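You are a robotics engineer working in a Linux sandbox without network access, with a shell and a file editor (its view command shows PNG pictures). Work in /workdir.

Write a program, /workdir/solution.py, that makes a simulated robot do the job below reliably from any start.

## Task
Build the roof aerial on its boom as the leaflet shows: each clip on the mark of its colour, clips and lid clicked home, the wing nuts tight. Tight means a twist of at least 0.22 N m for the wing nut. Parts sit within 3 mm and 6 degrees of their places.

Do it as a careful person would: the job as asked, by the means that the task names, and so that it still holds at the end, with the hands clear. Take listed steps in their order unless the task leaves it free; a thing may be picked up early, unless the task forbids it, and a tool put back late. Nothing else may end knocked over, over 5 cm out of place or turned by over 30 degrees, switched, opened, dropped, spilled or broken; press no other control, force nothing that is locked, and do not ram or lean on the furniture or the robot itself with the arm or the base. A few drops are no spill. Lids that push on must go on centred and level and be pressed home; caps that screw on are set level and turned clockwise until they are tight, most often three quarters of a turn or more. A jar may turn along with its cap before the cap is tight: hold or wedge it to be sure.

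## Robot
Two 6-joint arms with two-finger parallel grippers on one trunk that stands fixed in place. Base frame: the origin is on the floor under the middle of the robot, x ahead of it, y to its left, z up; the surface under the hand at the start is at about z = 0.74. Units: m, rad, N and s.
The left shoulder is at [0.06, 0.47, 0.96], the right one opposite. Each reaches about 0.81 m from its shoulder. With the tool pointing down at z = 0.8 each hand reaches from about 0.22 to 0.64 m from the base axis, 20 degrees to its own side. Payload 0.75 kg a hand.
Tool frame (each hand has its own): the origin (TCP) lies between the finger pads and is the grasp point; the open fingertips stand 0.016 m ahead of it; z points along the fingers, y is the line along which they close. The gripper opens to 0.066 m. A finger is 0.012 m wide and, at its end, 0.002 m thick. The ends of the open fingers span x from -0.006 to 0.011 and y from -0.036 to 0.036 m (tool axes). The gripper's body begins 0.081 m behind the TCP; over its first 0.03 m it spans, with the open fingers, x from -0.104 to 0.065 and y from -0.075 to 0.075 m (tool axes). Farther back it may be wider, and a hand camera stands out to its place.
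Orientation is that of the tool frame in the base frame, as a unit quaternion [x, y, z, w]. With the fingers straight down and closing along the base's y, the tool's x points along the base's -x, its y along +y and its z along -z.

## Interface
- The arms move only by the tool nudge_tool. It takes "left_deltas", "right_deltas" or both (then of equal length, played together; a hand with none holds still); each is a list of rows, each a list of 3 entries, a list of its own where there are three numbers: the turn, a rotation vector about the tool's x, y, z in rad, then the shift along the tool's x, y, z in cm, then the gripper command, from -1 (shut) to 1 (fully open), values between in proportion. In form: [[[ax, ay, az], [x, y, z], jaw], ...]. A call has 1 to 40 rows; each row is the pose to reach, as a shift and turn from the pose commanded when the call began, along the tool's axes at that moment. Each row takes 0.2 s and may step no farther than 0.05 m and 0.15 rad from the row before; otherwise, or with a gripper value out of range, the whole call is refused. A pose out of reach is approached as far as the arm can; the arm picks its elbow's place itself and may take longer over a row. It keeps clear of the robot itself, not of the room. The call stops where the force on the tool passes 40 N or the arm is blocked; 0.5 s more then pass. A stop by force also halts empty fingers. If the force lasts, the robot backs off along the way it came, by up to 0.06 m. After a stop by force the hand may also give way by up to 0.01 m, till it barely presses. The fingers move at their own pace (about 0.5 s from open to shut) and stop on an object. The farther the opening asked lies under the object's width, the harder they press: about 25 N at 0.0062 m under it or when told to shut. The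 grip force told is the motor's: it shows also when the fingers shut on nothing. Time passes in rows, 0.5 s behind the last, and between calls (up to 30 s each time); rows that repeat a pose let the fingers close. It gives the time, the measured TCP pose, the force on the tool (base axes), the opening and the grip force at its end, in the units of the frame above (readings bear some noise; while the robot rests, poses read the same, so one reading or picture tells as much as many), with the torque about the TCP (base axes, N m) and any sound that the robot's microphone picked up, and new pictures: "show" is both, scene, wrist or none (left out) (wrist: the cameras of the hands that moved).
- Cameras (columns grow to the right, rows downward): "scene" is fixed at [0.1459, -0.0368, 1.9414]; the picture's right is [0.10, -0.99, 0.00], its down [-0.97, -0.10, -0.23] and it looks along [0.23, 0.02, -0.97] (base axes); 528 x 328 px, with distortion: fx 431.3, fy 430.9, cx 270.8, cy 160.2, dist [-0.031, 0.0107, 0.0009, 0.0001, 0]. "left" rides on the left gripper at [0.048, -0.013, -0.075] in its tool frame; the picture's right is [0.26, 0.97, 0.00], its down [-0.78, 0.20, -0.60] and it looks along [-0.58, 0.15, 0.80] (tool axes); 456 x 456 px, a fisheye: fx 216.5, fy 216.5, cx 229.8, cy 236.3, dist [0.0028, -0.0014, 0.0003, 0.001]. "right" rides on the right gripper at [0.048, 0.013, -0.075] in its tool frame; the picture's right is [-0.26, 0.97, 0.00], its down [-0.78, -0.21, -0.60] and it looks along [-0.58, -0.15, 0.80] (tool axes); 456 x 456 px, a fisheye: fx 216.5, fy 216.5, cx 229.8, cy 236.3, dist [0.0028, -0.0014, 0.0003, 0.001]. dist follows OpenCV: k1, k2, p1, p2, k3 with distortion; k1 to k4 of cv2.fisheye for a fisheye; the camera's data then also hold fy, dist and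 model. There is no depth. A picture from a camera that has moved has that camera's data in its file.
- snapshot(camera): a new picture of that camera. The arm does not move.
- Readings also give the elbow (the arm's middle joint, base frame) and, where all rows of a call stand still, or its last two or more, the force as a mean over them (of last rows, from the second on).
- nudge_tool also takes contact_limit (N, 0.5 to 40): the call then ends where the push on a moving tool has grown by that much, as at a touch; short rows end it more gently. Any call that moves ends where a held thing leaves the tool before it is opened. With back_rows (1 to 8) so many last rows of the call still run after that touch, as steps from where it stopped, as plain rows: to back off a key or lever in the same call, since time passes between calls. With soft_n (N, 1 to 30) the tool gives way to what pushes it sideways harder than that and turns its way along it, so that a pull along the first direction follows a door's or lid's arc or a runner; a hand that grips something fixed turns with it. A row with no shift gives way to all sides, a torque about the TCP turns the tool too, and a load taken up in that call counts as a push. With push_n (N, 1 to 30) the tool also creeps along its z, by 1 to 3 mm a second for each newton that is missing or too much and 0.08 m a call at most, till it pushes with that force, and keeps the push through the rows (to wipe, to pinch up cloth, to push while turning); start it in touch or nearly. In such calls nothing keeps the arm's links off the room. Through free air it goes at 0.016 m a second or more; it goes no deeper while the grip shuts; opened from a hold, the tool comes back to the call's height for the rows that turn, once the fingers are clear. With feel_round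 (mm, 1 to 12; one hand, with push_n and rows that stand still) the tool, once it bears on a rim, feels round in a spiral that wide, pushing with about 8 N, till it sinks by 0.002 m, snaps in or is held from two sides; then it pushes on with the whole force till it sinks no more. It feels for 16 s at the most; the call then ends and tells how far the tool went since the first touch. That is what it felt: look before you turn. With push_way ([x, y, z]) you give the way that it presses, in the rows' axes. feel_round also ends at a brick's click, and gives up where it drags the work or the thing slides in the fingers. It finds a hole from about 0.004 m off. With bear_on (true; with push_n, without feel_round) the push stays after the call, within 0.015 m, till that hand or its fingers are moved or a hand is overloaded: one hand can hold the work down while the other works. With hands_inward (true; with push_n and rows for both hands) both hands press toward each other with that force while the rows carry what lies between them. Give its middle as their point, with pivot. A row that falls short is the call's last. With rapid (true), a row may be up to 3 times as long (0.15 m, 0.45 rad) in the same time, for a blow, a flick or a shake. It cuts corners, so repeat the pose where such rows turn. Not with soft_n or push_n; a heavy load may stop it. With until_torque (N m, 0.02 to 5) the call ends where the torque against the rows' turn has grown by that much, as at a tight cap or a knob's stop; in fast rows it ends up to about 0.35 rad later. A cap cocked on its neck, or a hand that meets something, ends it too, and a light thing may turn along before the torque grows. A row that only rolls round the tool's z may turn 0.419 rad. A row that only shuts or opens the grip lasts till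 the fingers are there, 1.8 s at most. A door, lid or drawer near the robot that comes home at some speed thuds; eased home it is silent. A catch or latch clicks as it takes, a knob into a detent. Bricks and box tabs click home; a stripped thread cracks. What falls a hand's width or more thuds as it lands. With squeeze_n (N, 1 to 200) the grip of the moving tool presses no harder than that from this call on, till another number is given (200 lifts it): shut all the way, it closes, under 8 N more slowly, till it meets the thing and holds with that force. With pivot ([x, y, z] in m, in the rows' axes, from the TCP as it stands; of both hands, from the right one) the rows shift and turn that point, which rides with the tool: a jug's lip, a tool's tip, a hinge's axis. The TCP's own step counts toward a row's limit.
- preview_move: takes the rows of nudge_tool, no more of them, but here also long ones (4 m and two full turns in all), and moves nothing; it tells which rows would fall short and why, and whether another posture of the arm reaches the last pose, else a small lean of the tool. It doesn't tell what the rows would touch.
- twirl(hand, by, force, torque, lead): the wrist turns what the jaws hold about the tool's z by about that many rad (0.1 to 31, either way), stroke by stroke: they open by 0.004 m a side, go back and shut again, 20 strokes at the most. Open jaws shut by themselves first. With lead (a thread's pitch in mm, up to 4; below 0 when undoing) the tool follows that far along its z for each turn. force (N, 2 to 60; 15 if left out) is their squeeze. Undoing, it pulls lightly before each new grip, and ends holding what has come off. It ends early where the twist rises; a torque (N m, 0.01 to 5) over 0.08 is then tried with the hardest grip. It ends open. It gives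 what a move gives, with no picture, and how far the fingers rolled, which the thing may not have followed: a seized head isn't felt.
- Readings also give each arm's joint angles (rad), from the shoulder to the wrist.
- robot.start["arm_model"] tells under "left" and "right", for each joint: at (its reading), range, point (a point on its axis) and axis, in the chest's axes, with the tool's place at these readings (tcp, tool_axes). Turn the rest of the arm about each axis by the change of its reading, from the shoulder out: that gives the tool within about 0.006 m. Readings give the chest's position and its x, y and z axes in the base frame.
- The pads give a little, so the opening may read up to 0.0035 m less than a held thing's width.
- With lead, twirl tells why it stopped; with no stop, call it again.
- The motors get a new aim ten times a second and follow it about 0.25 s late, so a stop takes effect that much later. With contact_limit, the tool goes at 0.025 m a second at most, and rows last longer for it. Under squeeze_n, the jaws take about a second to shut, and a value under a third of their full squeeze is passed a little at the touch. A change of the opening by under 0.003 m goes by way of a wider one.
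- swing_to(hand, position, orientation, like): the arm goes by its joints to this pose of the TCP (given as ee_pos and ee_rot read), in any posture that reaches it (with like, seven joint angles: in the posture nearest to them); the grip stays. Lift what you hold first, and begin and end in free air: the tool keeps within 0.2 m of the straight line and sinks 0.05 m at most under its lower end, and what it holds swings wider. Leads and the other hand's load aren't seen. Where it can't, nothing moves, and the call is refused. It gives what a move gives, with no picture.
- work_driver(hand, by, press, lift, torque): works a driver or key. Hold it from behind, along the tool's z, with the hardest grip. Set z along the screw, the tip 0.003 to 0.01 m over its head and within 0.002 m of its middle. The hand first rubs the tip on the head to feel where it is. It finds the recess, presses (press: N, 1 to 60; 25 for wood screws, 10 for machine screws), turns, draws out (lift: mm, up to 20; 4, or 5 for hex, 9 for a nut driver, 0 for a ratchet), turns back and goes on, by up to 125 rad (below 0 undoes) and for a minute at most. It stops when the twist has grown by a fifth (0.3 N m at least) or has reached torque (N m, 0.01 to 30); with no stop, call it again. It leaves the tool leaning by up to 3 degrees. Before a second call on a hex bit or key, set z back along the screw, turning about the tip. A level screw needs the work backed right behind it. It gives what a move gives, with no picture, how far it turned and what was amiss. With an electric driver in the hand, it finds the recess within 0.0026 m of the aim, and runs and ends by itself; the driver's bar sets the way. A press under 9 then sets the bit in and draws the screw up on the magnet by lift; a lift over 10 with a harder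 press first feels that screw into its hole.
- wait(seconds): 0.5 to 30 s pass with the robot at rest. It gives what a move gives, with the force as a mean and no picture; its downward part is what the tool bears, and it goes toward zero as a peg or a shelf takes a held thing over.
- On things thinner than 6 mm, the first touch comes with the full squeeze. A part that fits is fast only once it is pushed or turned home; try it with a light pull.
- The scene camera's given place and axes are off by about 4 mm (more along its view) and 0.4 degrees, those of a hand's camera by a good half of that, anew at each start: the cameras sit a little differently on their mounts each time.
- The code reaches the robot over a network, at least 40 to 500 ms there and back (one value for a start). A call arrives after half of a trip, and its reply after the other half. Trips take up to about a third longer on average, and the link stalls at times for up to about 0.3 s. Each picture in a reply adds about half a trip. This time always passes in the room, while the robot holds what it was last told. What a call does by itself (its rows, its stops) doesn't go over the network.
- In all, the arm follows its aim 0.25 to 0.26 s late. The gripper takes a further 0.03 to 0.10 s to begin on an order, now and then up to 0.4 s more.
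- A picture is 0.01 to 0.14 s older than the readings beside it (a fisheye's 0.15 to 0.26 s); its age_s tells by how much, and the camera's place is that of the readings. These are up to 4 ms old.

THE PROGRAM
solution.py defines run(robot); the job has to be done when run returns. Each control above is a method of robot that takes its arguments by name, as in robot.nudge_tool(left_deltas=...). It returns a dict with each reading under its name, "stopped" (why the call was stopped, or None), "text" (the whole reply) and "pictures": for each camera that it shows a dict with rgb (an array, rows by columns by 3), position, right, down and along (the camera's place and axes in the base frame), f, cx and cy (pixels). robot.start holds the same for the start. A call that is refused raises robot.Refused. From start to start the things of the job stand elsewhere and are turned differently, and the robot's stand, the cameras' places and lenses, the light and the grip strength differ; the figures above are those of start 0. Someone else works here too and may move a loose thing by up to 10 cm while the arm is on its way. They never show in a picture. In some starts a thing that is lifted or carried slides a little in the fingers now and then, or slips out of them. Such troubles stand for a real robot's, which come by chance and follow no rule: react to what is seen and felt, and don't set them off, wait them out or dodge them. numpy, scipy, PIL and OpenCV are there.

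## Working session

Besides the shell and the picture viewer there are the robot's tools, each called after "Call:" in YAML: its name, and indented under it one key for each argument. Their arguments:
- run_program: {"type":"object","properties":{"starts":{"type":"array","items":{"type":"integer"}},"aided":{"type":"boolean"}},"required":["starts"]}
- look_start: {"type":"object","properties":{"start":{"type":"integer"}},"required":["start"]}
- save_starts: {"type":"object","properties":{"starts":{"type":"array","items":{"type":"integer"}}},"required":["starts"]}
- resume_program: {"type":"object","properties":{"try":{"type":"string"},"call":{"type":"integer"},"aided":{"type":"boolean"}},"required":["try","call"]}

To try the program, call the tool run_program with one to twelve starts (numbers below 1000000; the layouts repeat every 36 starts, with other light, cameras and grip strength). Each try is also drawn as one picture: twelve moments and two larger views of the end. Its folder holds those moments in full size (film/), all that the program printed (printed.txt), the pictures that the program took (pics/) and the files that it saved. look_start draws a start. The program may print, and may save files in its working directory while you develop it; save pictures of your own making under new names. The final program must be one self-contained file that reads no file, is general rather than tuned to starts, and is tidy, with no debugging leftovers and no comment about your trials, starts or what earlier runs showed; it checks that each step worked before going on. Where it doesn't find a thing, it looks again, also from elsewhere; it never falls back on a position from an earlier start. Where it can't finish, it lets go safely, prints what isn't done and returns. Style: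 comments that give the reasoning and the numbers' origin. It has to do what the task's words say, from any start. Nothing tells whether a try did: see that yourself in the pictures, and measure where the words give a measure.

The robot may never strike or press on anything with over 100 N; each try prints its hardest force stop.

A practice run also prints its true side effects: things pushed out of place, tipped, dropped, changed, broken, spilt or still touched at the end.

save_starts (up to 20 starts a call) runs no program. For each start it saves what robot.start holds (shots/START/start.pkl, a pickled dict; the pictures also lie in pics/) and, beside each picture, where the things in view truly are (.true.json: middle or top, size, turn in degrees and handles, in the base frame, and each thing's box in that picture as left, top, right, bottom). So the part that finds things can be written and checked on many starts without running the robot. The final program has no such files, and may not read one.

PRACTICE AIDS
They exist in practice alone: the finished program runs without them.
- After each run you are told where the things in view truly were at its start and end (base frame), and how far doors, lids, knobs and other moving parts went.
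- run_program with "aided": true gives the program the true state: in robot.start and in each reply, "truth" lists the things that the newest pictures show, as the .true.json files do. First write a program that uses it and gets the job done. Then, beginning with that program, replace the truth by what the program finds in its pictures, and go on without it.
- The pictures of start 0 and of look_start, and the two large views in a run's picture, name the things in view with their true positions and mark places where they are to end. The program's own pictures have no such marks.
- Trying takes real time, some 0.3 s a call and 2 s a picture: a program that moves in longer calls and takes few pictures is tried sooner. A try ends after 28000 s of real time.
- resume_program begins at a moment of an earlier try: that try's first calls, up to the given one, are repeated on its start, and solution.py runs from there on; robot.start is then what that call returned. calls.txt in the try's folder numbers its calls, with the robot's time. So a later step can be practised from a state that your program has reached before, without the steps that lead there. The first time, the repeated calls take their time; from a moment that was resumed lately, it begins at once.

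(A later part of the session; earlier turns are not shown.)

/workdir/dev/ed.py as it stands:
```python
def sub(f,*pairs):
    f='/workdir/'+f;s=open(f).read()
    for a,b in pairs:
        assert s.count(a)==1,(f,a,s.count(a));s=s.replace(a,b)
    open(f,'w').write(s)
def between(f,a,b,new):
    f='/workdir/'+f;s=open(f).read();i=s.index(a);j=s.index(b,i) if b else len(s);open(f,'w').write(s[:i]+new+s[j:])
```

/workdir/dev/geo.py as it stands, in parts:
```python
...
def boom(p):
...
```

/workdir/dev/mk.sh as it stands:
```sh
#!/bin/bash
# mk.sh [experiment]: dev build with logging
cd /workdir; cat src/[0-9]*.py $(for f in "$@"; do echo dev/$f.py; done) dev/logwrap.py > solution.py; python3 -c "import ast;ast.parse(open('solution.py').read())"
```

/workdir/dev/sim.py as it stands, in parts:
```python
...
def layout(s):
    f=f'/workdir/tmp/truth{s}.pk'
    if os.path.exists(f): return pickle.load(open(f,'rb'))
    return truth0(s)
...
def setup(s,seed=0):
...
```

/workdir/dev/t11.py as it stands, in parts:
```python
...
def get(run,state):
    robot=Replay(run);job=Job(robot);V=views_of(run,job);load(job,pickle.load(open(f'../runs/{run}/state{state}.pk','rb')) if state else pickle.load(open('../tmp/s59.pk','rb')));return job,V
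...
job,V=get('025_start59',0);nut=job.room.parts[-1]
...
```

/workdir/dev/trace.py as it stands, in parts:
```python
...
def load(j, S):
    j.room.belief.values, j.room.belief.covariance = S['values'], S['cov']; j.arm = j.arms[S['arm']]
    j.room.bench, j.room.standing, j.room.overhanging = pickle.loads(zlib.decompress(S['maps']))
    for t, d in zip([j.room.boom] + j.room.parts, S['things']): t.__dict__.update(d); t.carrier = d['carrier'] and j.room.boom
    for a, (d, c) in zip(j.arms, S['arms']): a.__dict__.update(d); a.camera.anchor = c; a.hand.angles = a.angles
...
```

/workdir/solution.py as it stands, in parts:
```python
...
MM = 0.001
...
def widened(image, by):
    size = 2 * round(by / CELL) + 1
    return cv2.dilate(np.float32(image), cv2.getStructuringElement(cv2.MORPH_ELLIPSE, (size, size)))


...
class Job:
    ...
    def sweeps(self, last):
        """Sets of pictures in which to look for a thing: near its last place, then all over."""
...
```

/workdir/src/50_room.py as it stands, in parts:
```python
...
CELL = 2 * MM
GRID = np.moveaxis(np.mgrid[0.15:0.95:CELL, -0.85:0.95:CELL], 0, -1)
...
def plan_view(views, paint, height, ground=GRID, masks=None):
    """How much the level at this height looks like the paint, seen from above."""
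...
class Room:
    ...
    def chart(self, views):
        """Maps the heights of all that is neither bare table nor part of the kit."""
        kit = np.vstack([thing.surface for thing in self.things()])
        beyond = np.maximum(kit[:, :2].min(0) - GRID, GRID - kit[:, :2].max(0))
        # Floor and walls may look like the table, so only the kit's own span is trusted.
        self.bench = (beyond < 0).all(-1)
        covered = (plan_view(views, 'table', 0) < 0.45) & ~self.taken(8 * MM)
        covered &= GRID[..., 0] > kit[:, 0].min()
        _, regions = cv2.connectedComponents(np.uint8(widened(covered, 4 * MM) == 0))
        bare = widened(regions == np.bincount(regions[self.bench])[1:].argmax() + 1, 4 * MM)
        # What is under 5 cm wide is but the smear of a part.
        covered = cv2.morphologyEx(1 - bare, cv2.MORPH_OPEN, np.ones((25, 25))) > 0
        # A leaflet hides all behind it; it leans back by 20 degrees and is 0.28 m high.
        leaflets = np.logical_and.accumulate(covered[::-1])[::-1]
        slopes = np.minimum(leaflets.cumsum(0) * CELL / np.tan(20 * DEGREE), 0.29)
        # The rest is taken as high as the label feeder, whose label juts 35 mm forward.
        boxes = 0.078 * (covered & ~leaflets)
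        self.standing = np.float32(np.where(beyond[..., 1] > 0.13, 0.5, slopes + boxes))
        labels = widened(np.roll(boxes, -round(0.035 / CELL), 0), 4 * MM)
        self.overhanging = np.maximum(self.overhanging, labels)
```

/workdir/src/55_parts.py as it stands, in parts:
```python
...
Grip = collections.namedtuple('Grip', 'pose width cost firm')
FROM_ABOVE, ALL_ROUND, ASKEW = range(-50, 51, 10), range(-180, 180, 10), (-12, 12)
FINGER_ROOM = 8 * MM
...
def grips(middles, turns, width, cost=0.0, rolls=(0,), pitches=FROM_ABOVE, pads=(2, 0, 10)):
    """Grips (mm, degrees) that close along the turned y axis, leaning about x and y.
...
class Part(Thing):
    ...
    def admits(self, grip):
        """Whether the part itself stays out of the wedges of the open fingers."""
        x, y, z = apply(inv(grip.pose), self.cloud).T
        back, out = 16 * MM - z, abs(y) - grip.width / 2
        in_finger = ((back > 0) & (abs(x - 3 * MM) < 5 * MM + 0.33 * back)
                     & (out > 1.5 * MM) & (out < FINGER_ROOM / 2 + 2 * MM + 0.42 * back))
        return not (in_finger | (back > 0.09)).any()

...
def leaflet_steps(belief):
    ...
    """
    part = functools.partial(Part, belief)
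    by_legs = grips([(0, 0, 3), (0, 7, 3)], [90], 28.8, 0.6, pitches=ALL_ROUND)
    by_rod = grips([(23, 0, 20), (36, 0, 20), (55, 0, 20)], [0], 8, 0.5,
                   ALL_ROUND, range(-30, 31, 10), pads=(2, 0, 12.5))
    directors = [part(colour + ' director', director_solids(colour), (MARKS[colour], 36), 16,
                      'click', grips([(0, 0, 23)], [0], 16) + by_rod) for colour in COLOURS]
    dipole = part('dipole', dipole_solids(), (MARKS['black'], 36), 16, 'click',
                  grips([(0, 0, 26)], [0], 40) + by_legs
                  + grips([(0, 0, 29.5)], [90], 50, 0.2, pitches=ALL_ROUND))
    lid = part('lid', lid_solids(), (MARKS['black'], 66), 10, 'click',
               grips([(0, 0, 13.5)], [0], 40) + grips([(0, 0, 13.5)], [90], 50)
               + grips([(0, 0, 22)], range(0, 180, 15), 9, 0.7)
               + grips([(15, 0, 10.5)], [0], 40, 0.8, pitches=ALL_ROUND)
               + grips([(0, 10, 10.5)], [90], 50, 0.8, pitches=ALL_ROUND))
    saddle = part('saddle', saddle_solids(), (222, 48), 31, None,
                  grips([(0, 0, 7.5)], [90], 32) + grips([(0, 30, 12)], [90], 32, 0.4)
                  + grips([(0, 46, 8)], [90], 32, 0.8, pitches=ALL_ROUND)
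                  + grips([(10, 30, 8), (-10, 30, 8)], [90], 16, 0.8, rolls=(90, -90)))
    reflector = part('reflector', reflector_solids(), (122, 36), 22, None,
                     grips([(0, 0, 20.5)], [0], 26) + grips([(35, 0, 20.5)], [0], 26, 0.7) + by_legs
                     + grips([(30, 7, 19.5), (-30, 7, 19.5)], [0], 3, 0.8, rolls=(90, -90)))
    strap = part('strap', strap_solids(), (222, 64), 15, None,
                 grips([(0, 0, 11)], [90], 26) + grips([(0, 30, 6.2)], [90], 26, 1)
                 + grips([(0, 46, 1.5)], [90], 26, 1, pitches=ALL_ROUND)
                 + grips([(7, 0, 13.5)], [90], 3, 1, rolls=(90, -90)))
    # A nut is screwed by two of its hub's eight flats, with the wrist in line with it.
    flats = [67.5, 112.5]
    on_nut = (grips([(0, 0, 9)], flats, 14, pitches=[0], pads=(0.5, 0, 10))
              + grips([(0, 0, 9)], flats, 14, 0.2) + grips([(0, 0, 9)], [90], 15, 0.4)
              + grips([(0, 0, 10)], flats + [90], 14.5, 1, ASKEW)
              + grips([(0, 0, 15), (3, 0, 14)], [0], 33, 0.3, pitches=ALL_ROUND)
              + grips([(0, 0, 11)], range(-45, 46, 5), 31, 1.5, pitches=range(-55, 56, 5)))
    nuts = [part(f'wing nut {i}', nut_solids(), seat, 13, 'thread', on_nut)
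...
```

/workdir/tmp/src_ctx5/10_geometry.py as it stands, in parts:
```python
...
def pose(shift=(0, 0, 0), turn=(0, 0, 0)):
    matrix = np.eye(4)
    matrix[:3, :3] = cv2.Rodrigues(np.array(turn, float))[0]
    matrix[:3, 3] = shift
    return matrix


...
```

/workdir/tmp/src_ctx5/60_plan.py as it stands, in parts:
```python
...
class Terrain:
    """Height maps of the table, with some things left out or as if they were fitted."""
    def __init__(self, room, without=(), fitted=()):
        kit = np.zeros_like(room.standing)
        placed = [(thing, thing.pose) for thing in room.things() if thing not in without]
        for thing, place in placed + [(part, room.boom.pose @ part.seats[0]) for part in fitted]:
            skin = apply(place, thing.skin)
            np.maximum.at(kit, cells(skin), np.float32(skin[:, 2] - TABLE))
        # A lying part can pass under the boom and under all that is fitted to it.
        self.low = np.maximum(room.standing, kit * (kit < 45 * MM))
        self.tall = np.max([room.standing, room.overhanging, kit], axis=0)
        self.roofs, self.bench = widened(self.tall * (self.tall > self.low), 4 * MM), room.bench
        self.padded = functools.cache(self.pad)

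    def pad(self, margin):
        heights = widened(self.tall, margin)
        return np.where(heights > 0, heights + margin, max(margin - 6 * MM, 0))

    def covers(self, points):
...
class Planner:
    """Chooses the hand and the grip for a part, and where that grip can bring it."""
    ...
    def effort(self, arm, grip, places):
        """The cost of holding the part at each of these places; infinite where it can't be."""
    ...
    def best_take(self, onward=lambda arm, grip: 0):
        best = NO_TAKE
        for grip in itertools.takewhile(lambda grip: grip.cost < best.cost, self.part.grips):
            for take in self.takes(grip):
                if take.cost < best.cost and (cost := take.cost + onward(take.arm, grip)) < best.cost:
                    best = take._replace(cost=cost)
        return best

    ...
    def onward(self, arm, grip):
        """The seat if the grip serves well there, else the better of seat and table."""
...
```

Call:
run_program:
  starts: [59]
  aided: true

```text
start 59: the program ran to its end; ended at 197 s after 66 calls; force stops 0; side effects: none; picture: runs/026_start59/film.png
truly, at the start (base frame, m): flat reflector middle [0.47, 0.4, 0.75], turned -89.0 degrees; mast saddle middle [0.588, 0.349, 0.748], turned -177.0 degrees; mast strap middle [0.581, 0.535, 0.747], turned 180.0 degrees; red director middle [0.411, -0.394, 0.753], turned 173.0 degrees; orange director middle [0.377, -0.101, 0.753], turned -154.0 degrees; yellow director middle [0.691, -0.265, 0.753], turned -10.0 degrees; green director middle [0.333, -0.336, 0.753], turned 153.0 degrees; blue director middle [0.577, -0.07, 0.753], turned 27.0 degrees; purple director middle [0.591, -0.291, 0.753], turned 131.0 degrees; white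 director middle [0.525, -0.475, 0.753], turned 51.0 degrees; folded dipole middle [0.485, 0.455, 0.758], turned -90.0 degrees; dipole lid middle [0.579, 0.114, 0.752], turned -31.0 degrees; wing nut middle [0.364, 0.116, 0.751], turned 88.0 degrees; wing nut middle [0.469, 0.499, 0.751], turned -2.0 degrees; wing nut middle [0.756, 0.319, 0.751], turned -76.0 degrees; address label middle [0.449, 0.695, 0.815], turned -90.0 degrees
truly, at the end (base frame, m): flat reflector middle [0.47, 0.4, 0.75], turned -89.0 degrees; mast saddle middle [0.588, 0.349, 0.748], turned -177.0 degrees; mast strap middle [0.581, 0.535, 0.747], turned 180.0 degrees; red director middle [0.411, -0.394, 0.753], turned 173.0 degrees; orange director middle [0.377, -0.101, 0.753], turned -154.0 degrees; yellow director middle [0.691, -0.265, 0.753], turned -10.0 degrees; green director middle [0.333, -0.336, 0.753], turned 153.0 degrees; blue director middle [0.577, -0.07, 0.753], turned 27.0 degrees; purple director middle [0.591, -0.291, 0.753], turned 131.0 degrees; white director middle [0.525, -0.475, 0.753], turned 51.0 degrees; folded dipole middle [0.485, 0.455, 0.758], turned -90.0 degrees; dipole lid middle [0.579, 0.114, 0.752], turned -31.0 degrees; wing nut middle [0.364, 0.116, 0.751], turned 88.0 degrees; wing nut middle [0.401, 0.329, 0.751], turned 50.0 degrees; address label middle [0.449, 0.695, 0.815], turned -90.0 degrees; label feeder middle [0.486, 0.695, 0.777], turned -90.0 degrees
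calls 67 pics 29 cpu 159 wall 261 MB 560
```

```bash
cd /workdir && cat runs/026_start59/trace.txt; cat tmp/sim_all
```

```text
35 find wing nut 3 False 16 [678. 570. 740.] tilt 0
35 find wing nut 3 False 16 [678. 510. 740.] tilt 0
35 find wing nut 3 False 16 [678. 544. 740.] tilt 0
35 find wing nut 3 False 16 [678. 484. 740.] tilt 0
35 seek wing nut 3
48 find wing nut 3 True 3 [753.2 311.6 740. ] tilt 0
48   sought true [271. 259.  11.] -76.0/0 err [ 1.2 -0.6 -0.4] -0/0
48 == t143 wing nut 3 left tilt 50 w31 firm 0 slide 0 cost 5.9 table [390. 318.] lean 0
51   look free w39.1 boom 0.00 part 0.79 0.33 true [271. 259.  11.] -76.0/0 err [ 0.9  0.5 -0.4] 0/0 
57   BADLOOK held w2.8 boom 0.00 part 0.19 -0.00 true [283. 251.  51.] -27.0/1 err [-11.4   7.2  -3.9] -50/1 
59   BADLOOK held w2.8 boom 0.78 part 0.34 -0.02 true [-84. 275.  42.] 51.0/1 err [ -7.7 -11.7  -2.9] -51/0 
65   BADLOOK free w38.7 boom 0.56 part 0.53 0.11 true [-84. 269.  11.] 50.0/0 err [-7.2 -7.5 -0.3] -50/0 
33 ok 161s 20 red:R22w8> ora:R0> ora:L10 yel:L20 gre:R20 blu:R10 n2:L10w14> ref:L0s14 str:L30w26> n3:L30w33>
```

```bash
cd /workdir && tail -qn1 runs/025_*/printed.txt; free -m; ps aux --sort=-rss | head -4 | cut -c1-150
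```

```text
calls 912 pics 185 cpu 581 wall 2384 MB 678
calls 974 pics 208 cpu 688 wall 2581 MB 645
calls 773 pics 160 cpu 474 wall 2038 MB 594
calls 1186 pics 189 cpu 802 wall 3039 MB 727
calls 945 pics 196 cpu 517 wall 2429 MB 620
calls 928 pics 197 cpu 612 wall 2463 MB 666
calls 127 pics 61 cpu 246 wall 907 MB 560
               total        used        free      shared  buff/cache   available
Mem:            3984        1716        2113          13         390        2267
Swap:              0           0           0
USER       PID %CPU %MEM    VSZ   RSS TTY      STAT START   TIME COMMAND
root         1  0.5  0.3  67244 14832 ?        S<Ll 13:09   3:35 /process_api --firecracker-init --addr 0.0.0.0:2024 --max-ws-buffer-size 32768 --bloc
```

```bash
cd /workdir/dev && cat ../tmp/sim_all; pkill -f sim.py; python3 - <<'EOF'
from ed import *
sub('src/60_plan.py',('''        self.padded = functools.cache(self.pad)

    def pad(self, margin):
        heights = widened(self.tall, margin)
        return np.where(heights > 0, heights + margin, max(margin - 6 * MM, 0))
''','''        self.by_margin = {}

    def padded(self, margin):
        if margin not in self.by_margin:
            tall = widened(self.tall, margin)
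            self.by_margin[margin] = np.where(tall > 0, tall + margin, max(margin - 6 * MM, 0))
        return self.by_margin[margin]
'''))
EOF
./mk.sh && cp ../solution.py ../tmp/simcopy/solution.py
export SOL=/workdir/tmp/simcopy
(nohup nice python3 sim.py 28 30 35 7 13 21 24 26 31 34 > ../tmp/sim_a 2>&1 &)
(nohup nice python3 sim.py 19 27 6 9 20 22 25 29 32 23 > ../tmp/sim_b 2>&1 &)
sleep 560; cat ../tmp/sim_a ../tmp/sim_b; ps aux --sort=-rss | head -3 | cut -c1-80
```

```text
33 ok 161s 20 red:R22w8> ora:R0> ora:L10 yel:L20 gre:R20 blu:R10 n2:L10w14> ref:L0s14 str:L30w26> n3:L30w33>
28 FAIL no hand gets at the saddle 233s 13 ora:R20 gre:R0s8 lid:L10w9> red:R0> n3:L0> ref:L10
19 ok 153s 17 red:R20 ora:R0s4 whi:R10 n1:R30w14> yel:R30w8> lid:L10s4 n1:R0>
27 ok 286s 22 ora:L30 yel:R20w8> yel:R30 gre:R20 blu:R30w8> blu:R10 pur:R28w8> n2:L32w14> red:R20> red:L20 n3:L0> dip:L10 lid:L10 n1:L10w14>
USER       PID %CPU %MEM    VSZ   RSS TTY      STAT START   TIME COMMAND
```

```bash
cd /workdir/dev && cat > t14.py <<'EOF'
from sim import *
s=int(sys.argv[1]);job=setup(s%36,s//36)
for t in layout(s%36): print(t['name'],t.get('centre'),t.get('yaw'),t.get('size') if 'leaf' in t['name'] else '')
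T=Terrain(job.room)
a=np.dstack([np.minimum(T.tall*12,1)**.5]*3);a[...,0]+=job.room.bench*.3
cv2.imwrite('../tmp/b.png',(np.minimum(a,1)[::-1,::-1]*255).astype(np.uint8))
EOF
python3 t14.py 28; ls ../shots/28/pics
```

```text
flat reflector [0.418, 0.391, 0.75] -89.0 
mast saddle [0.397, 0.6, 0.748] -3.0 
mast strap [0.673, 0.358, 0.747] -132.0 
red director [0.44, -0.342, 0.753] -1.0 
orange director [0.329, -0.415, 0.753] 170.0 
yellow director [0.58, -0.462, 0.753] 178.0 
green director [0.394, -0.172, 0.753] 99.0 
blue director [0.61, -0.284, 0.753] 76.0 
purple director [0.389, -0.319, 0.753] -6.0 
white director [0.502, -0.333, 0.753] -175.0 
folded dipole [0.424, 0.49, 0.758] -78.0 
dipole lid [0.518, 0.057, 0.752] -121.0 
wing nut [0.303, 0.278, 0.751] 104.0 
wing nut [0.334, 0.0, 0.751] 21.0 
wing nut [0.327, 0.199, 0.751] 137.0 
aerial boom [0.435, 0.06, 0.792] -90.0 
000_left.json
000_left.png
000_left.true.json
000_right.json
000_right.png
000_right.true.json
000_scene.json
000_scene.png
000_scene.true.json
```

View /workdir/tmp/b.png

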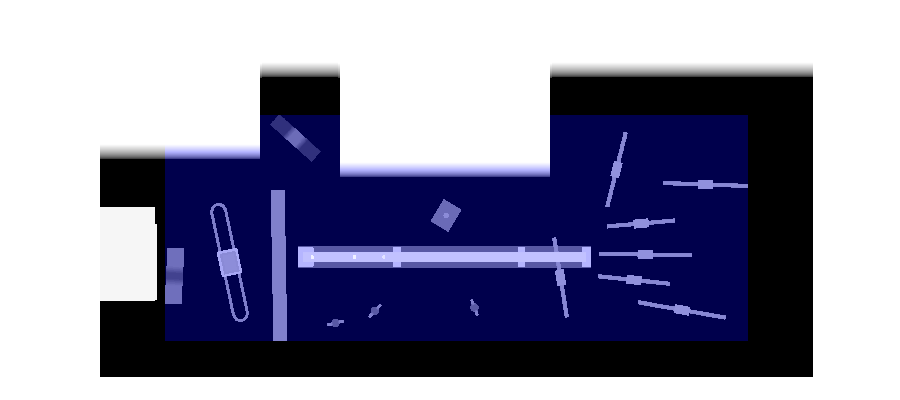

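```bash
cd /workdir && ls runs/008_start28/pics | head -40; python3 -c "
import json,cv2,glob
for f in glob.glob('runs/026_start59/log.pkl'):
    import pickle
    L=pickle.load(open(f,'rb'));S={}
    for n,k,o in L:
        for t in o.get('truth') or []: S[t['name']+str(round(t.get('centre',[0,0])[1],1))]=t
    for k,t in S.items():
        if any(w in k for w in ('label','leaf','boom')):print(t)
im=cv2.imread('shots/28/pics/000_scene.png');cv2.imwrite('tmp/a.png',cv2.resize(im[60:260,0:260],None,fx=3,fy=3,interpolation=cv2.INTER_CUBIC))"
```

```text
000_left.json
000_left.png
000_right.json
000_right.png
000_scene.json
000_scene.png
005_left.json
005_left.png
007_left.json
007_left.png
010_left.json
010_left.png
012_left.json
012_left.png
015_left.json
015_left.png
017_left.json
017_left.png
019_left.json
019_left.png
022_left.json
022_left.png
{'name': 'address label', 'centre': [0.449, 0.695, 0.815], 'size': [0.092, 0.092, 0.0], 'yaw': -90.0, 'tilt': 0, 'foot_top_z': [0.814, 0.816]}
{'name': 'aerial boom', 'centre': [0.485, 0.06, 0.792], 'size': [0.564, 0.018, 0.045], 'yaw': -90.0, 'tilt': 0, 'foot_top_z': [0.77, 0.815]}
{'name': 'label feeder', 'centre': [0.486, 0.695, 0.777], 'size': [0.12, 0.118, 0.075], 'yaw': -90.0, 'tilt': 0, 'foot_top_z': [0.74, 0.815]}
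{'name': 'leaflet', 'centre': [0.726, 0.069, 0.882], 'size': [0.42, 0.155, 0.283], 'yaw': -91.0, 'tilt': 0, 'foot_top_z': [0.74, 1.023]}
{'name': 'leaflet', 'centre': [0.759, 0.64, 0.882], 'size': [0.42, 0.155, 0.283], 'yaw': -90.0, 'tilt': 0, 'foot_top_z': [0.74, 1.023]}
```

View /workdir/tmp/a.png

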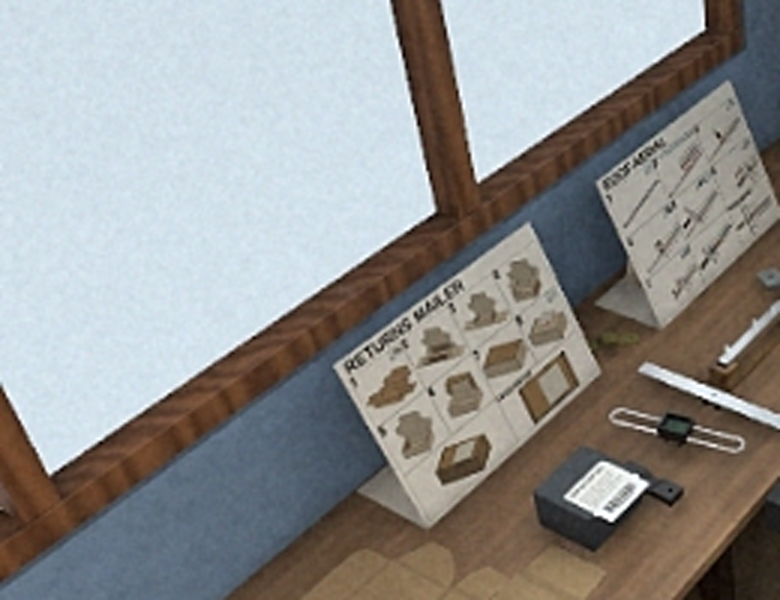

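```bash
cd /workdir/dev && python3 - <<'EOF'
from t11 import *
r=job.room
for name,m in (('box',(abs(r.standing-.078)<.001)&(GRID[...,0]<.62)),('label',abs(r.overhanging-.078)<.001)):
    g=GRID[m];print(name,g.min(0)*1e3,g.max(0)*1e3)
    for y in (.632,.636,.64,.65,.66,.68): 
        h=g[abs(g[:,1]-y)<.001,0]
        if len(h):print('  ',y,h.min(),h.max())
print(r.boom.pose[:2,3]*1e3)
import glob
seen={}
for f in glob.glob('../tmp/truth*.pk'):
    T=pickle.load(open(f,'rb'));b=[t for t in T if 'boom' in t['name']][0]['centre']
    print(f[12:],[(t['name'][-6:],np.round(np.subtract(t['centre'],b)[:2],3).tolist(),t['yaw']) for t in T if 'label' in t['name']])
EOF
cat ../tmp/sim_a ../tmp/sim_b
```

```text
28 FAIL no hand gets at the saddle 233s 13 ora:R20 gre:R0s8 lid:L10w9> red:R0> n3:L0> ref:L10
30 FAIL no hand gets at the saddle 352s 18 yel:R22w8> yel:R20 gre:R10 pur:R22w8s5> whi:R22w8> n3:L30w14> red:R0> red:L10 lid:L0> ora:R31w8> ora:L20 n1:L10w33>
19 ok 153s 17 red:R20 ora:R0s4 whi:R10 n1:R30w14> yel:R30w8> lid:L10s4 n1:R0>
27 ok 286s 22 ora:L30 yel:R20w8> yel:R30 gre:R20 blu:R30w8> blu:R10 pur:R28w8> n2:L32w14> red:R20> red:L20 n3:L0> dip:L10 lid:L10 n1:L10w14>Traceback (most recent call last):
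  File "<stdin>", line 1, in <module>
  File "/workdir/dev/t11.py", line 8, in <module>
    job,V=get('025_start59',0);nut=job.room.parts[-1]
          ~~~^^^^^^^^^^^^^^^^^
  File "/workdir/dev/t11.py", line 3, in get
    robot=Replay(run);job=Job(robot);V=views_of(run,job);load(job,pickle.load(open(f'../runs/{run}/state{state}.pk','rb')) if state else pickle.load(open('../tmp/s59.pk','rb')));return job,V
                                                         ^^^^
NameError: name 'load' is not defined. Did you mean: 'float'?
```

```bash
cd /workdir/dev && ./mk.sh trace && python3 - <<'EOF'
from t11 import *
r=job.room
for name,m in (('box',(abs(r.standing-.078)<.001)&(GRID[...,0]<.62)),('label',abs(r.overhanging-.078)<.001)):
    g=GRID[m];print(name,g.min(0)*1e3,g.max(0)*1e3)
    for y in (.626,.632,.636,.64,.65,.66,.68): 
        h=g[abs(g[:,1]-y)<.001,0]
        if len(h):print('  ',y,h.min().round(3),h.max().round(3))
print(r.boom.pose[:2,3]*1e3)
import glob
for f in glob.glob('../tmp/truth*.pk'):
    T=pickle.load(open(f,'rb'));b=[t for t in T if 'boom' in t['name']][0]['centre']
    print(f[12:],b[:2],[(np.round(np.subtract(t['centre'],b)[:2],3).tolist(),t['yaw']) for t in T if 'feeder' in t['name']])
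from sim import layout
for s in range(36):
    T=layout(s);b=[t for t in T if 'boom' in t['name']]
    if not b: print(s,'no boom');continue
    b=b[0]['centre']
    print(s,len(T),[(t['name'][-6:],np.round(np.subtract(t['centre'],b)[:2],3).tolist(),t['yaw']) for t in T if 'centre' in t and t['centre'][1]-b[1]>.49 and 'lab' not in t['name'] and 'leaf' not in t['name']])
EOF
```

```text
box [436. 630.] [576. 670.]
   0.632 0.44 0.55
   0.636 0.44 0.556
   0.64 0.438 0.562
   0.65 0.438 0.574
   0.66 0.436 0.576
label [ 302. -726.] [772. 948.]
   0.626 0.404 0.51
   0.632 0.4 0.522
   0.636 0.4 0.528
   0.64 0.398 0.534
   0.65 0.398 0.542
   0.66 0.396 0.544
   0.68 0.396 0.546
[480.2  55.7]
16.pk [0.435, 0.01] [([0.001, 0.635], -90.0)]
11.pk [0.485, 0.11] [([0.001, 0.635], -90.0)]
12.pk [0.485, 0.06] []
1.pk [0.435, 0.01] []
3.pk [0.435, 0.01] []
10.pk [0.435, 0.01] []
5.pk [0.435, 0.06] [([0.001, 0.635], -90.0)]
8.pk [0.485, -0.04] []
7.pk [0.485, -0.04] [([0.001, 0.635], -90.0)]
23.pk [0.485, 0.06] [([0.001, 0.635], -90.0)]
6.pk [0.485, 0.06] [([0.001, 0.635], -90.0)]
9.pk [0.485, 0.06] []
2.pk [0.535, 0.11] [([0.001, 0.635], -90.0)]
0.pk [0.485, 0.06] [([0.001, 0.635], -90.0)]
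17.pk [0.485, 0.06] [([0.001, 0.635], -90.0)]
4.pk [0.485, 0.01] []
0 19 [('ng nut', [0.122, 0.495], 47.0)]
1 19 [('saddle', [-0.116, 0.514], -170.0), (' strap', [0.074, 0.518], 153.0)]
2 19 [('saddle', [0.016, 0.495], -94.0)]
3 19 [(' strap', [0.138, 0.5], -106.0)]
4 17 [(' strap', [0.065, 0.505], -16.0), ('ng nut', [0.156, 0.529], 23.0)]
5 20 [('saddle', [-0.129, 0.503], -99.0), (' strap', [-0.042, 0.494], -105.0)]
6 19 [(' strap', [-0.089, 0.588], 92.0), ('ng nut', [-0.005, 0.521], 0.0)]
7 19 [(' strap', [0.127, 0.505], 71.0)]
8 17 [(' strap', [0.07, 0.496], 64.0)]
9 17 [('saddle', [-0.055, 0.502], -154.0)]
10 19 [('dipole', [-0.119, 0.505], 13.0), ('ng nut', [0.068, 0.521], -1.0)]Traceback (most recent call last):
  File "<stdin>", line 18, in <module>
KeyError: 'yaw'
```

```bash
cd /workdir/dev && python3 - <<'EOF'
from sim import *
for s in range(11,36):
    T=layout(s);b=[t for t in T if 'boom' in t['name']]
    if not b: print(s,'no boom');continue
    b=b[0]['centre']
    print(s,len(T),[(t['name'][-6:],np.round(np.subtract(t['centre'],b)[:2],3).tolist(),t.get('yaw')) for t in T if 'centre' in t and t['centre'][1]-b[1]>.49 and 'lab' not in t['name'] and 'leaf' not in t['name']])
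from t11 import *
r=job.room
a=np.dstack([plan_view(V,'table',0),np.minimum(r.overhanging*5,1),np.minimum(r.standing*5,1)])[80:280,680:880]
cv2.imwrite('../tmp/b.png',cv2.resize((a[::-1,::-1]*255).astype(np.uint8),None,fx=2,fy=2))
EOF
```

```text
11 20 [('saddle', [-0.111, 0.496], 112.0), (' strap', [0.002, 0.496], 85.0), ('r wall', [-0.038, 0.745], None)]
12 17 []
13 16 [(' strap', [0.007, 0.495], 113.0)]
14 16 [('saddle', [-0.151, 0.516], 101.0)]
15 16 [('saddle', [-0.118, 0.521], 173.0)]
16 21 [('saddle', [-0.082, 0.52], 11.0), (' strap', [0.056, 0.512], 175.0), ('r wall', [-0.038, 0.745], None)]
17 18 [(' strap', [0.131, 0.53], -110.0)]
18 16 [('saddle', [-0.095, 0.505], 149.0), (' strap', [0.082, 0.495], -106.0)]
19 16 [('saddle', [-0.094, 0.523], -156.0)]
20 15 [('saddle', [-0.129, 0.52], 92.0)]
21 16 [('saddle', [-0.017, 0.521], -162.0), (' strap', [0.132, 0.525], -112.0)]
22 16 []
23 19 []
24 16 []
25 16 [('saddle', [-0.068, 0.501], 24.0), (' strap', [0.072, 0.491], -173.0)]
26 16 [('lector', [0.122, 0.524], -2.0)]
27 16 [('saddle', [0.037, 0.521], -10.0)]
28 16 [('saddle', [-0.038, 0.54], -3.0)]
29 16 [('saddle', [-0.093, 0.492], 71.0), ('ng nut', [-0.031, 0.522], -78.0)]
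30 16 []
31 16 [('saddle', [-0.046, 0.491], 70.0)]
32 16 []
33 16 [('saddle', [-0.028, 0.494], 71.0), (' strap', [-0.115, 0.585], 112.0)]
34 16 [('saddle', [-0.041, 0.491], 178.0)]
35 16 [('saddle', [-0.128, 0.492], 87.0), ('ng nut', [-0.013, 0.514], -116.0)]
```

```bash
cd /workdir/dev && python3 t14.py 30 | grep -v director; python3 -c "
import cv2,numpy as np
im=cv2.imread('../shots/30/pics/000_scene.png');b=cv2.imread('../tmp/b.png');im=cv2.resize(im,(900,im.shape[0]*900//im.shape[1]),interpolation=cv2.INTER_CUBIC);cv2.imwrite('../tmp/b.png',np.vstack([b[40:370],im]))"; cat ../tmp/sim_a ../tmp/sim_b
```

```text
flat reflector [0.45, 0.392, 0.75] -92.0 
mast saddle [0.711, 0.358, 0.748] -58.0 
mast strap [0.49, 0.535, 0.747] 35.0 
folded dipole [0.498, 0.448, 0.758] -90.0 
dipole lid [0.391, 0.007, 0.752] 14.0 
wing nut [0.553, 0.177, 0.751] -170.0 
wing nut [0.556, 0.267, 0.751] 130.0 
wing nut [0.581, 0.029, 0.751] 174.0 
aerial boom [0.485, 0.06, 0.792] -90.0 
28 FAIL no hand gets at the saddle 233s 13 ora:R20 gre:R0s8 lid:L10w9> red:R0> n3:L0> ref:L10
30 FAIL no hand gets at the saddle 352s 18 yel:R22w8> yel:R20 gre:R10 pur:R22w8s5> whi:R22w8> n3:L30w14> red:R0> red:L10 lid:L0> ora:R31w8> ora:L20 n1:L10w33>
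19 ok 153s 17 red:R20 ora:R0s4 whi:R10 n1:R30w14> yel:R30w8> lid:L10s4 n1:R0>
27 ok 286s 22 ora:L30 yel:R20w8> yel:R30 gre:R20 blu:R30w8> blu:R10 pur:R28w8> n2:L32w14> red:R20> red:L20 n3:L0> dip:L10 lid:L10 n1:L10w14>
6 ok 178s 18 ora:L30 yel:R20 gre:R10 whi:R20 lid:L30w9s4> red:R22w8s4> red:L10 str:L20w26s5>
```

View /workdir/tmp/b.png

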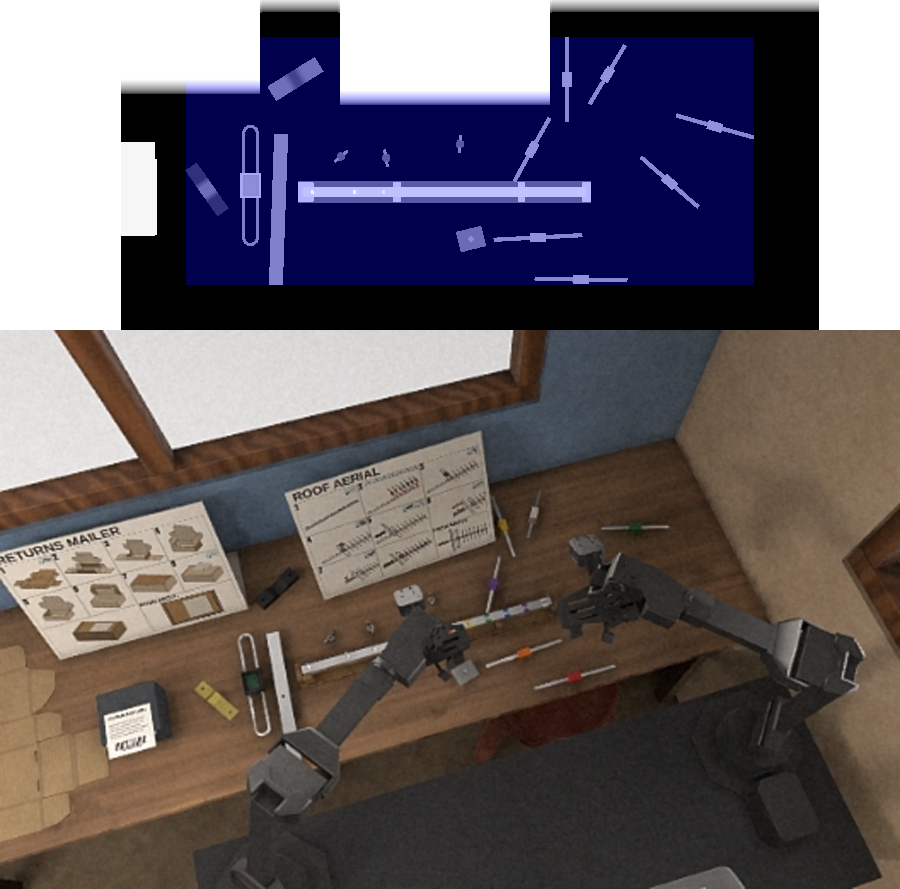

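```bash
cd /workdir/dev && python3 - <<'EOF'
from ed import *
sub('src/50_room.py',('''        # The rest is taken as high as the label feeder, whose label juts 35 mm forward.
''','''        # The rest is taken as high as the label feeder, whose narrower label juts 4 cm forward.
'''),('''widened(np.roll(boxes, -round(0.035 / CELL), 0), 4 * MM)''','''cv2.erode(np.roll(np.float32(boxes), -round(0.04 / CELL), 0), np.ones((1, 7)))'''))
EOF
./mk.sh; cat > t15.py <<'EOF'
from sim import *
for s,name,w in ((30,'saddle',32),(28,'saddle',32),(28,'strap',26)):
    job=setup(s);p=next(p for p in job.room.parts if p.name==name)
    P=Planner(job.room,job.arms,p,[q for q in job.room.parts if q.name=='dipole']);arm=job.arms[0];t=P.best_take();print(s,name,t.cost)
    for roll,z in ((0,8),(8,10),(-8,10),(16,12),(-16,12),(22,14),(-22,14)):
      for y in (0,30,46):
        ok=[]
        for pitch in range(-60,61,10):
            c=min(P.effort(arm,g,p.pose[None])[0]+(0 if p.admits(g) else 100) for g in grips([(0,y,z)],[90],w,1,[roll],[pitch]))
            if np.isfinite(c):ok.append((pitch,round(float(c),1)))
        if ok:print(' ',roll,y,ok)
EOF
python3 t15.py; cat ../tmp/sim_a ../tmp/sim_b | cut -c1-50
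```

```text
30 saddle inf
  16 0 [(-20, 2.5)]
  16 30 [(-30, 2.5), (-10, 2.5)]
  16 46 [(-40, 2.5), (-10, 2.5)]
  -16 0 [(10, 1.2)]
  -16 30 [(10, 2.6), (20, 1.3), (30, 2.6)]
  -16 46 [(0, 2.6), (30, 0.9), (40, 2.6)]
  22 0 [(-40, 102.6), (-30, 102.5), (-20, 102.5)]
  22 30 [(-40, 2.6), (-30, 2.5), (-20, 0.5), (-10, 2.5)]
  22 46 [(-50, 2.6), (-40, 0.5), (-20, 2.5), (-10, 0.5), (0, 2.5)]
  -22 0 [(10, 100.1), (20, 102.6), (30, 2.6), (40, 2.5)]
  -22 30 [(0, 0.6), (10, 0.6), (20, 0.6), (30, 0.6), (40, 2.5)]
  -22 46 [(0, 0.6), (10, 0.6), (20, 2.6), (30, 0.6), (40, 2.5)]
28 saddle inf
  8 0 [(-10, 3.0), (0, 2.5), (10, 2.5), (20, 2.5), (30, 2.5)]
  8 30 [(-10, 2.7), (0, 2.5), (10, 0.5), (20, 0.5), (30, 2.5)]
  8 46 [(-10, 1.5), (0, 0.5), (10, 0.5), (20, 0.5), (30, 2.5)]
  16 0 [(-10, 0.5), (0, 0.0), (10, 0.0), (20, 0.0), (30, 0.5), (40, 2.5)]
  16 30 [(-10, 0.3), (0, 0.0), (10, 0.0), (20, 0.0), (30, 0.5), (40, 2.5)]
  16 46 [(-10, 0.1), (0, 0.0), (10, 0.0), (20, 0.0), (30, 0.5), (40, 2.5)]
  22 0 [(-20, 100.8), (-10, 100.2), (0, 100.0), (10, 100.0), (20, 100.0), (30, 0.0), (40, 0.5)]
  22 30 [(-20, 0.8), (-10, 0.0), (0, 0.0), (10, 0.0), (20, 0.0), (30, 0.0), (40, 0.5)]
  22 46 [(-20, 0.8), (-10, 0.0), (0, 0.0), (10, 0.0), (20, 0.0), (30, 0.0), (40, 0.5)]
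  -22 0 [(0, 100.8), (10, 100.3), (20, 100.9)]
  -22 30 [(0, 0.6), (10, 0.2), (20, 0.9)]
  -22 46 [(-10, 1.1), (0, 0.5), (10, 0.4), (20, 0.8)]
28 strap inf
  0 46 [(-40, 3.3)]
  8 0 [(10, 0.6), (20, 2.6)]
  8 30 [(0, 2.6), (30, 2.6)]
  8 46 [(-10, 3.1)]
  16 0 [(10, 2.6), (20, 0.6)]
  16 30 [(-10, 2.6), (0, 0.6), (10, 2.6), (30, 2.5)]
  16 46 [(-10, 0.6), (0, 2.6)]
  -16 0 [(-30, 2.5)]
  -16 30 [(-40, 2.6)]
  -16 46 [(-50, 2.6), (-40, 2.6)]
  22 0 [(10, 2.6), (20, 0.1), (30, 2.5)]
  22 30 [(0, 0.6), (10, 0.6), (20, 2.6), (30, 0.5), (40, 2.5)]
  22 46 [(-10, 0.6), (0, 0.6), (10, 2.6)]
  -22 0 [(-30, 0.6)]
  -22 30 [(-50, 2.6), (-40, 0.6), (-20, 2.5)]
  -22 46 [(-50, 0.6), (-40, 2.6), (-10, 2.5)]
28 FAIL no hand gets at the saddle 233s 13 ora:R20
30 FAIL no hand gets at the saddle 352s 18 yel:R22
19 ok 153s 17 red:R20 ora:R0s4 whi:R10 n1:R30w14> 
27 ok 286s 22 ora:L30 yel:R20w8> yel:R30 gre:R20 b
6 ok 178s 18 ora:L30 yel:R20 gre:R10 whi:R20 lid:L
```

```bash
cd /workdir/dev && python3 - <<'EOF'
from ed import *
sub('src/55_parts.py',('''(-12, 12)''','''(-16, -8, 8, 16)'''),
('''grips([(0, 0, 26)], [0], 40) + by_legs
''','''grips([(0, 0, 26)], [0], 40) + grips([(0, 0, 28)], [0], 42, 1.5, ASKEW) + by_legs
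'''),
('''                  + grips([(0, 46, 8)], [90], 32, 0.8, pitches=ALL_ROUND)
''','''                  + grips([(0, 46, 8)], [90], 32, 0.8, pitches=ALL_ROUND)
                  + grips([(0, 0, 11.5), (0, 30, 11.5), (0, 46, 11.5)], [90], 33, 1.5, ASKEW)
'''),
('''                     + grips([(30, 7, 19.5)''','''                     + grips([(0, 0, 18.5), (35, 0, 18.5)], [0], 28, 1.5, ASKEW)
                     + grips([(30, 7, 19.5)'''),
('''                 + grips([(7, 0, 13.5)]''','''                 + grips([(0, 0, 11)], [90], 27, 1.5, ASKEW)
                 + grips([(7, 0, 13.5)]'''))
EOF
./mk.sh; python3 - <<'EOF'
from sim import *
for s,name,w in ((30,'saddle',32),(28,'saddle',32),(28,'strap',26)):
    job=setup(s);p=next(p for p in job.room.parts if p.name==name)
    P=Planner(job.room,job.arms,p,[q for q in job.room.parts if q.name=='dipole']);t=P.best_take(lambda *h:P.onward(*h).cost);print(s,name,t.cost,t.grip.pose[:3,3]*1e3,t.grip.pose[:3,2]*100)
print([(p.name,len(p.grips),sum(g.cost>=1.5 and abs(g.pose[2,1])>.2 and abs(g.pose[2,1])<.3 for g in p.grips)) for p in job.room.parts[6:13]])
EOF
cat ../tmp/sim_a ../tmp/sim_b | cut -c1-250
```

```text
30 saddle 3.735393438331873 [ -2.9 -39.3  21.5] [ 23.9 -50.  -83.2]
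28 saddle 2.651869117803882 [ -3.  -51.3  21.8] [ 25.9  34.2 -90.3]
28 strap 3.1806517101615936 [-1.5 -3.7 21.5] [ 13.7  17.4 -97.5]
[('white director', 2500, np.int64(0)), ('dipole', 232, np.int64(36)), ('lid', 596, np.int64(0)), ('saddle', 798, np.int64(220)), ('reflector', 422, np.int64(84)), ('strap', 294, np.int64(44)), ('wing nut 1', 1362, np.int64(0))]
28 FAIL no hand gets at the saddle 233s 13 ora:R20 gre:R0s8 lid:L10w9> red:R0> n3:L0> ref:L10
30 FAIL no hand gets at the saddle 352s 18 yel:R22w8> yel:R20 gre:R10 pur:R22w8s5> whi:R22w8> n3:L30w14> red:R0> red:L10 lid:L0> ora:R31w8> ora:L20 n1:L10w33>
19 ok 153s 17 red:R20 ora:R0s4 whi:R10 n1:R30w14> yel:R30w8> lid:L10s4 n1:R0>
27 ok 286s 22 ora:L30 yel:R20w8> yel:R30 gre:R20 blu:R30w8> blu:R10 pur:R28w8> n2:L32w14> red:R20> red:L20 n3:L0> dip:L10 lid:L10 n1:L10w14>
6 ok 178s 18 ora:L30 yel:R20 gre:R10 whi:R20 lid:L30w9s4> red:R22w8s4> red:L10 str:L20w26s5>
```

```bash
cd /workdir/dev && pkill -f sim.py; cp ../solution.py ../tmp/simcopy/solution.py
export SOL=/workdir/tmp/simcopy
(nice python3 sim.py 35 7 13 21 24 26 31 34 28 > ../tmp/sim_a 2>&1 &
nice python3 sim.py 9 20 22 25 29 32 23 30 > ../tmp/sim_b 2>&1 & wait); cat ../tmp/sim_a ../tmp/sim_b
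```

```text
Still running in the background as job /tmp/bash_jobs.1000/0b48d5cc3090 (pid 22064).
```

```bash
cd /workdir; cat tmp/sim_a tmp/sim_b
```

```text
35 ok 109s 17 red:R0> red:L10 ora:R30 yel:R20 gre:R10 blu:R40w8>
7 ok 154s 18 red:R10 gre:R20 pur:R10s8 n2:R10w33s4> lid:L10> dip:L20 lid:L20 n3:L30w33s4>
13 ok 229s 20 red:R10> red:L10 ora:R30 pur:R14w8> lid:R50w9> yel:R20 gre:R10 blu:R20 n1:L20w33> n3:L0> ref:L0s9
21 ok 158s 18 red:R0> red:L10 ora:R30 yel:R20 gre:R10 pur:R10 whi:R30w8> lid:R40w9> lid:L20
24 ok 298s 22 ora:R30 yel:R20 gre:R30 blu:R20w8> whi:R31w8s4> lid:L30> red:R0> red:L10 ref:L10 n1:L40w33> n2:L30w14> n3:L10w33>
26 ok 101s 16 blu:R20 pur:R10 whi:R20w8s6> n1:L40w14> dip:L10 lid:L10
9 ok 140s 19 red:R0> red:L10 ora:R30 yel:R28w8> yel:R20 gre:R10 blu:R20 n3:L0> lid:L0s4 n1:L0> ref:L20
20 ok 324s 23 ora:R20> ora:L10 yel:R30 gre:R20 pur:R22w8> blu:R22w8> blu:R10 whi:R0w8s5> lid:L20s6 ROUTEHIT[154 158]/159> red:R20> n1:L20w33> n2:L10w14>
22 ok 292s 22 red:R10w8> red:L10 pur:R20 n3:R19w14> ora:R20 n1:R20w14> yel:R10w8s5> n2:L0> lid:L10 ref:L16w28s11> n1:R0>
25 ok 219s 20 red:R0> red:L10 ora:R0> ora:L20 gre:R10 n2:R21w14> yel:R20 blu:R10w8> n3:L10w14>
29 ok 159s 20 red:R0> red:L10 ora:R30 yel:R30w8> yel:R20 gre:R10s4 whi:R31w8s4> n1:L0> ref:L40w26s6>
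```

```bash
cd /workdir; tail -n+7 tmp/sim_a; tail -n+6 tmp/sim_b
```

```text
31 ok 278s 19 red:R0> blu:R30 n2:L20w14> ora:L20 lid:L40w9> yel:R30 gre:R20 n3:L30w14> ref:L0s4
34 ok 135s 18 red:R0> ora:R20 gre:R0s4 blu:R10w8> whi:R10 lid:L10> ref:L20 str:L10
28 ok 278s 21 ora:R20 gre:R0s8 lid:L10w9> red:R0> sad:L25w33> n3:L0> ref:L10 str:L13w27> n2:L20w14s4>
32 ok 166s 19 red:R40 ora:R30 gre:R20 yel:R31w8> yel:R20 blu:R10 whi:R20s4 lid:L40w9> dip:L20 lid:L20 n1:L10w14> ref:L10 n2:L20w14s4>
23 ok 162s 21 red:R0> red:L10 ora:L20 yel:R22w8> yel:R20 blu:R20w8s4> lid:L20> n1:L0> n3:L50w31>
```

```bash
cd /workdir/dev; ./mk.sh trace; df -h /workdir | tail -1; du -sh ../runs
```

```text
/dev/vda        252G  6.8G   75G   9% /
3.8G	../runs
```

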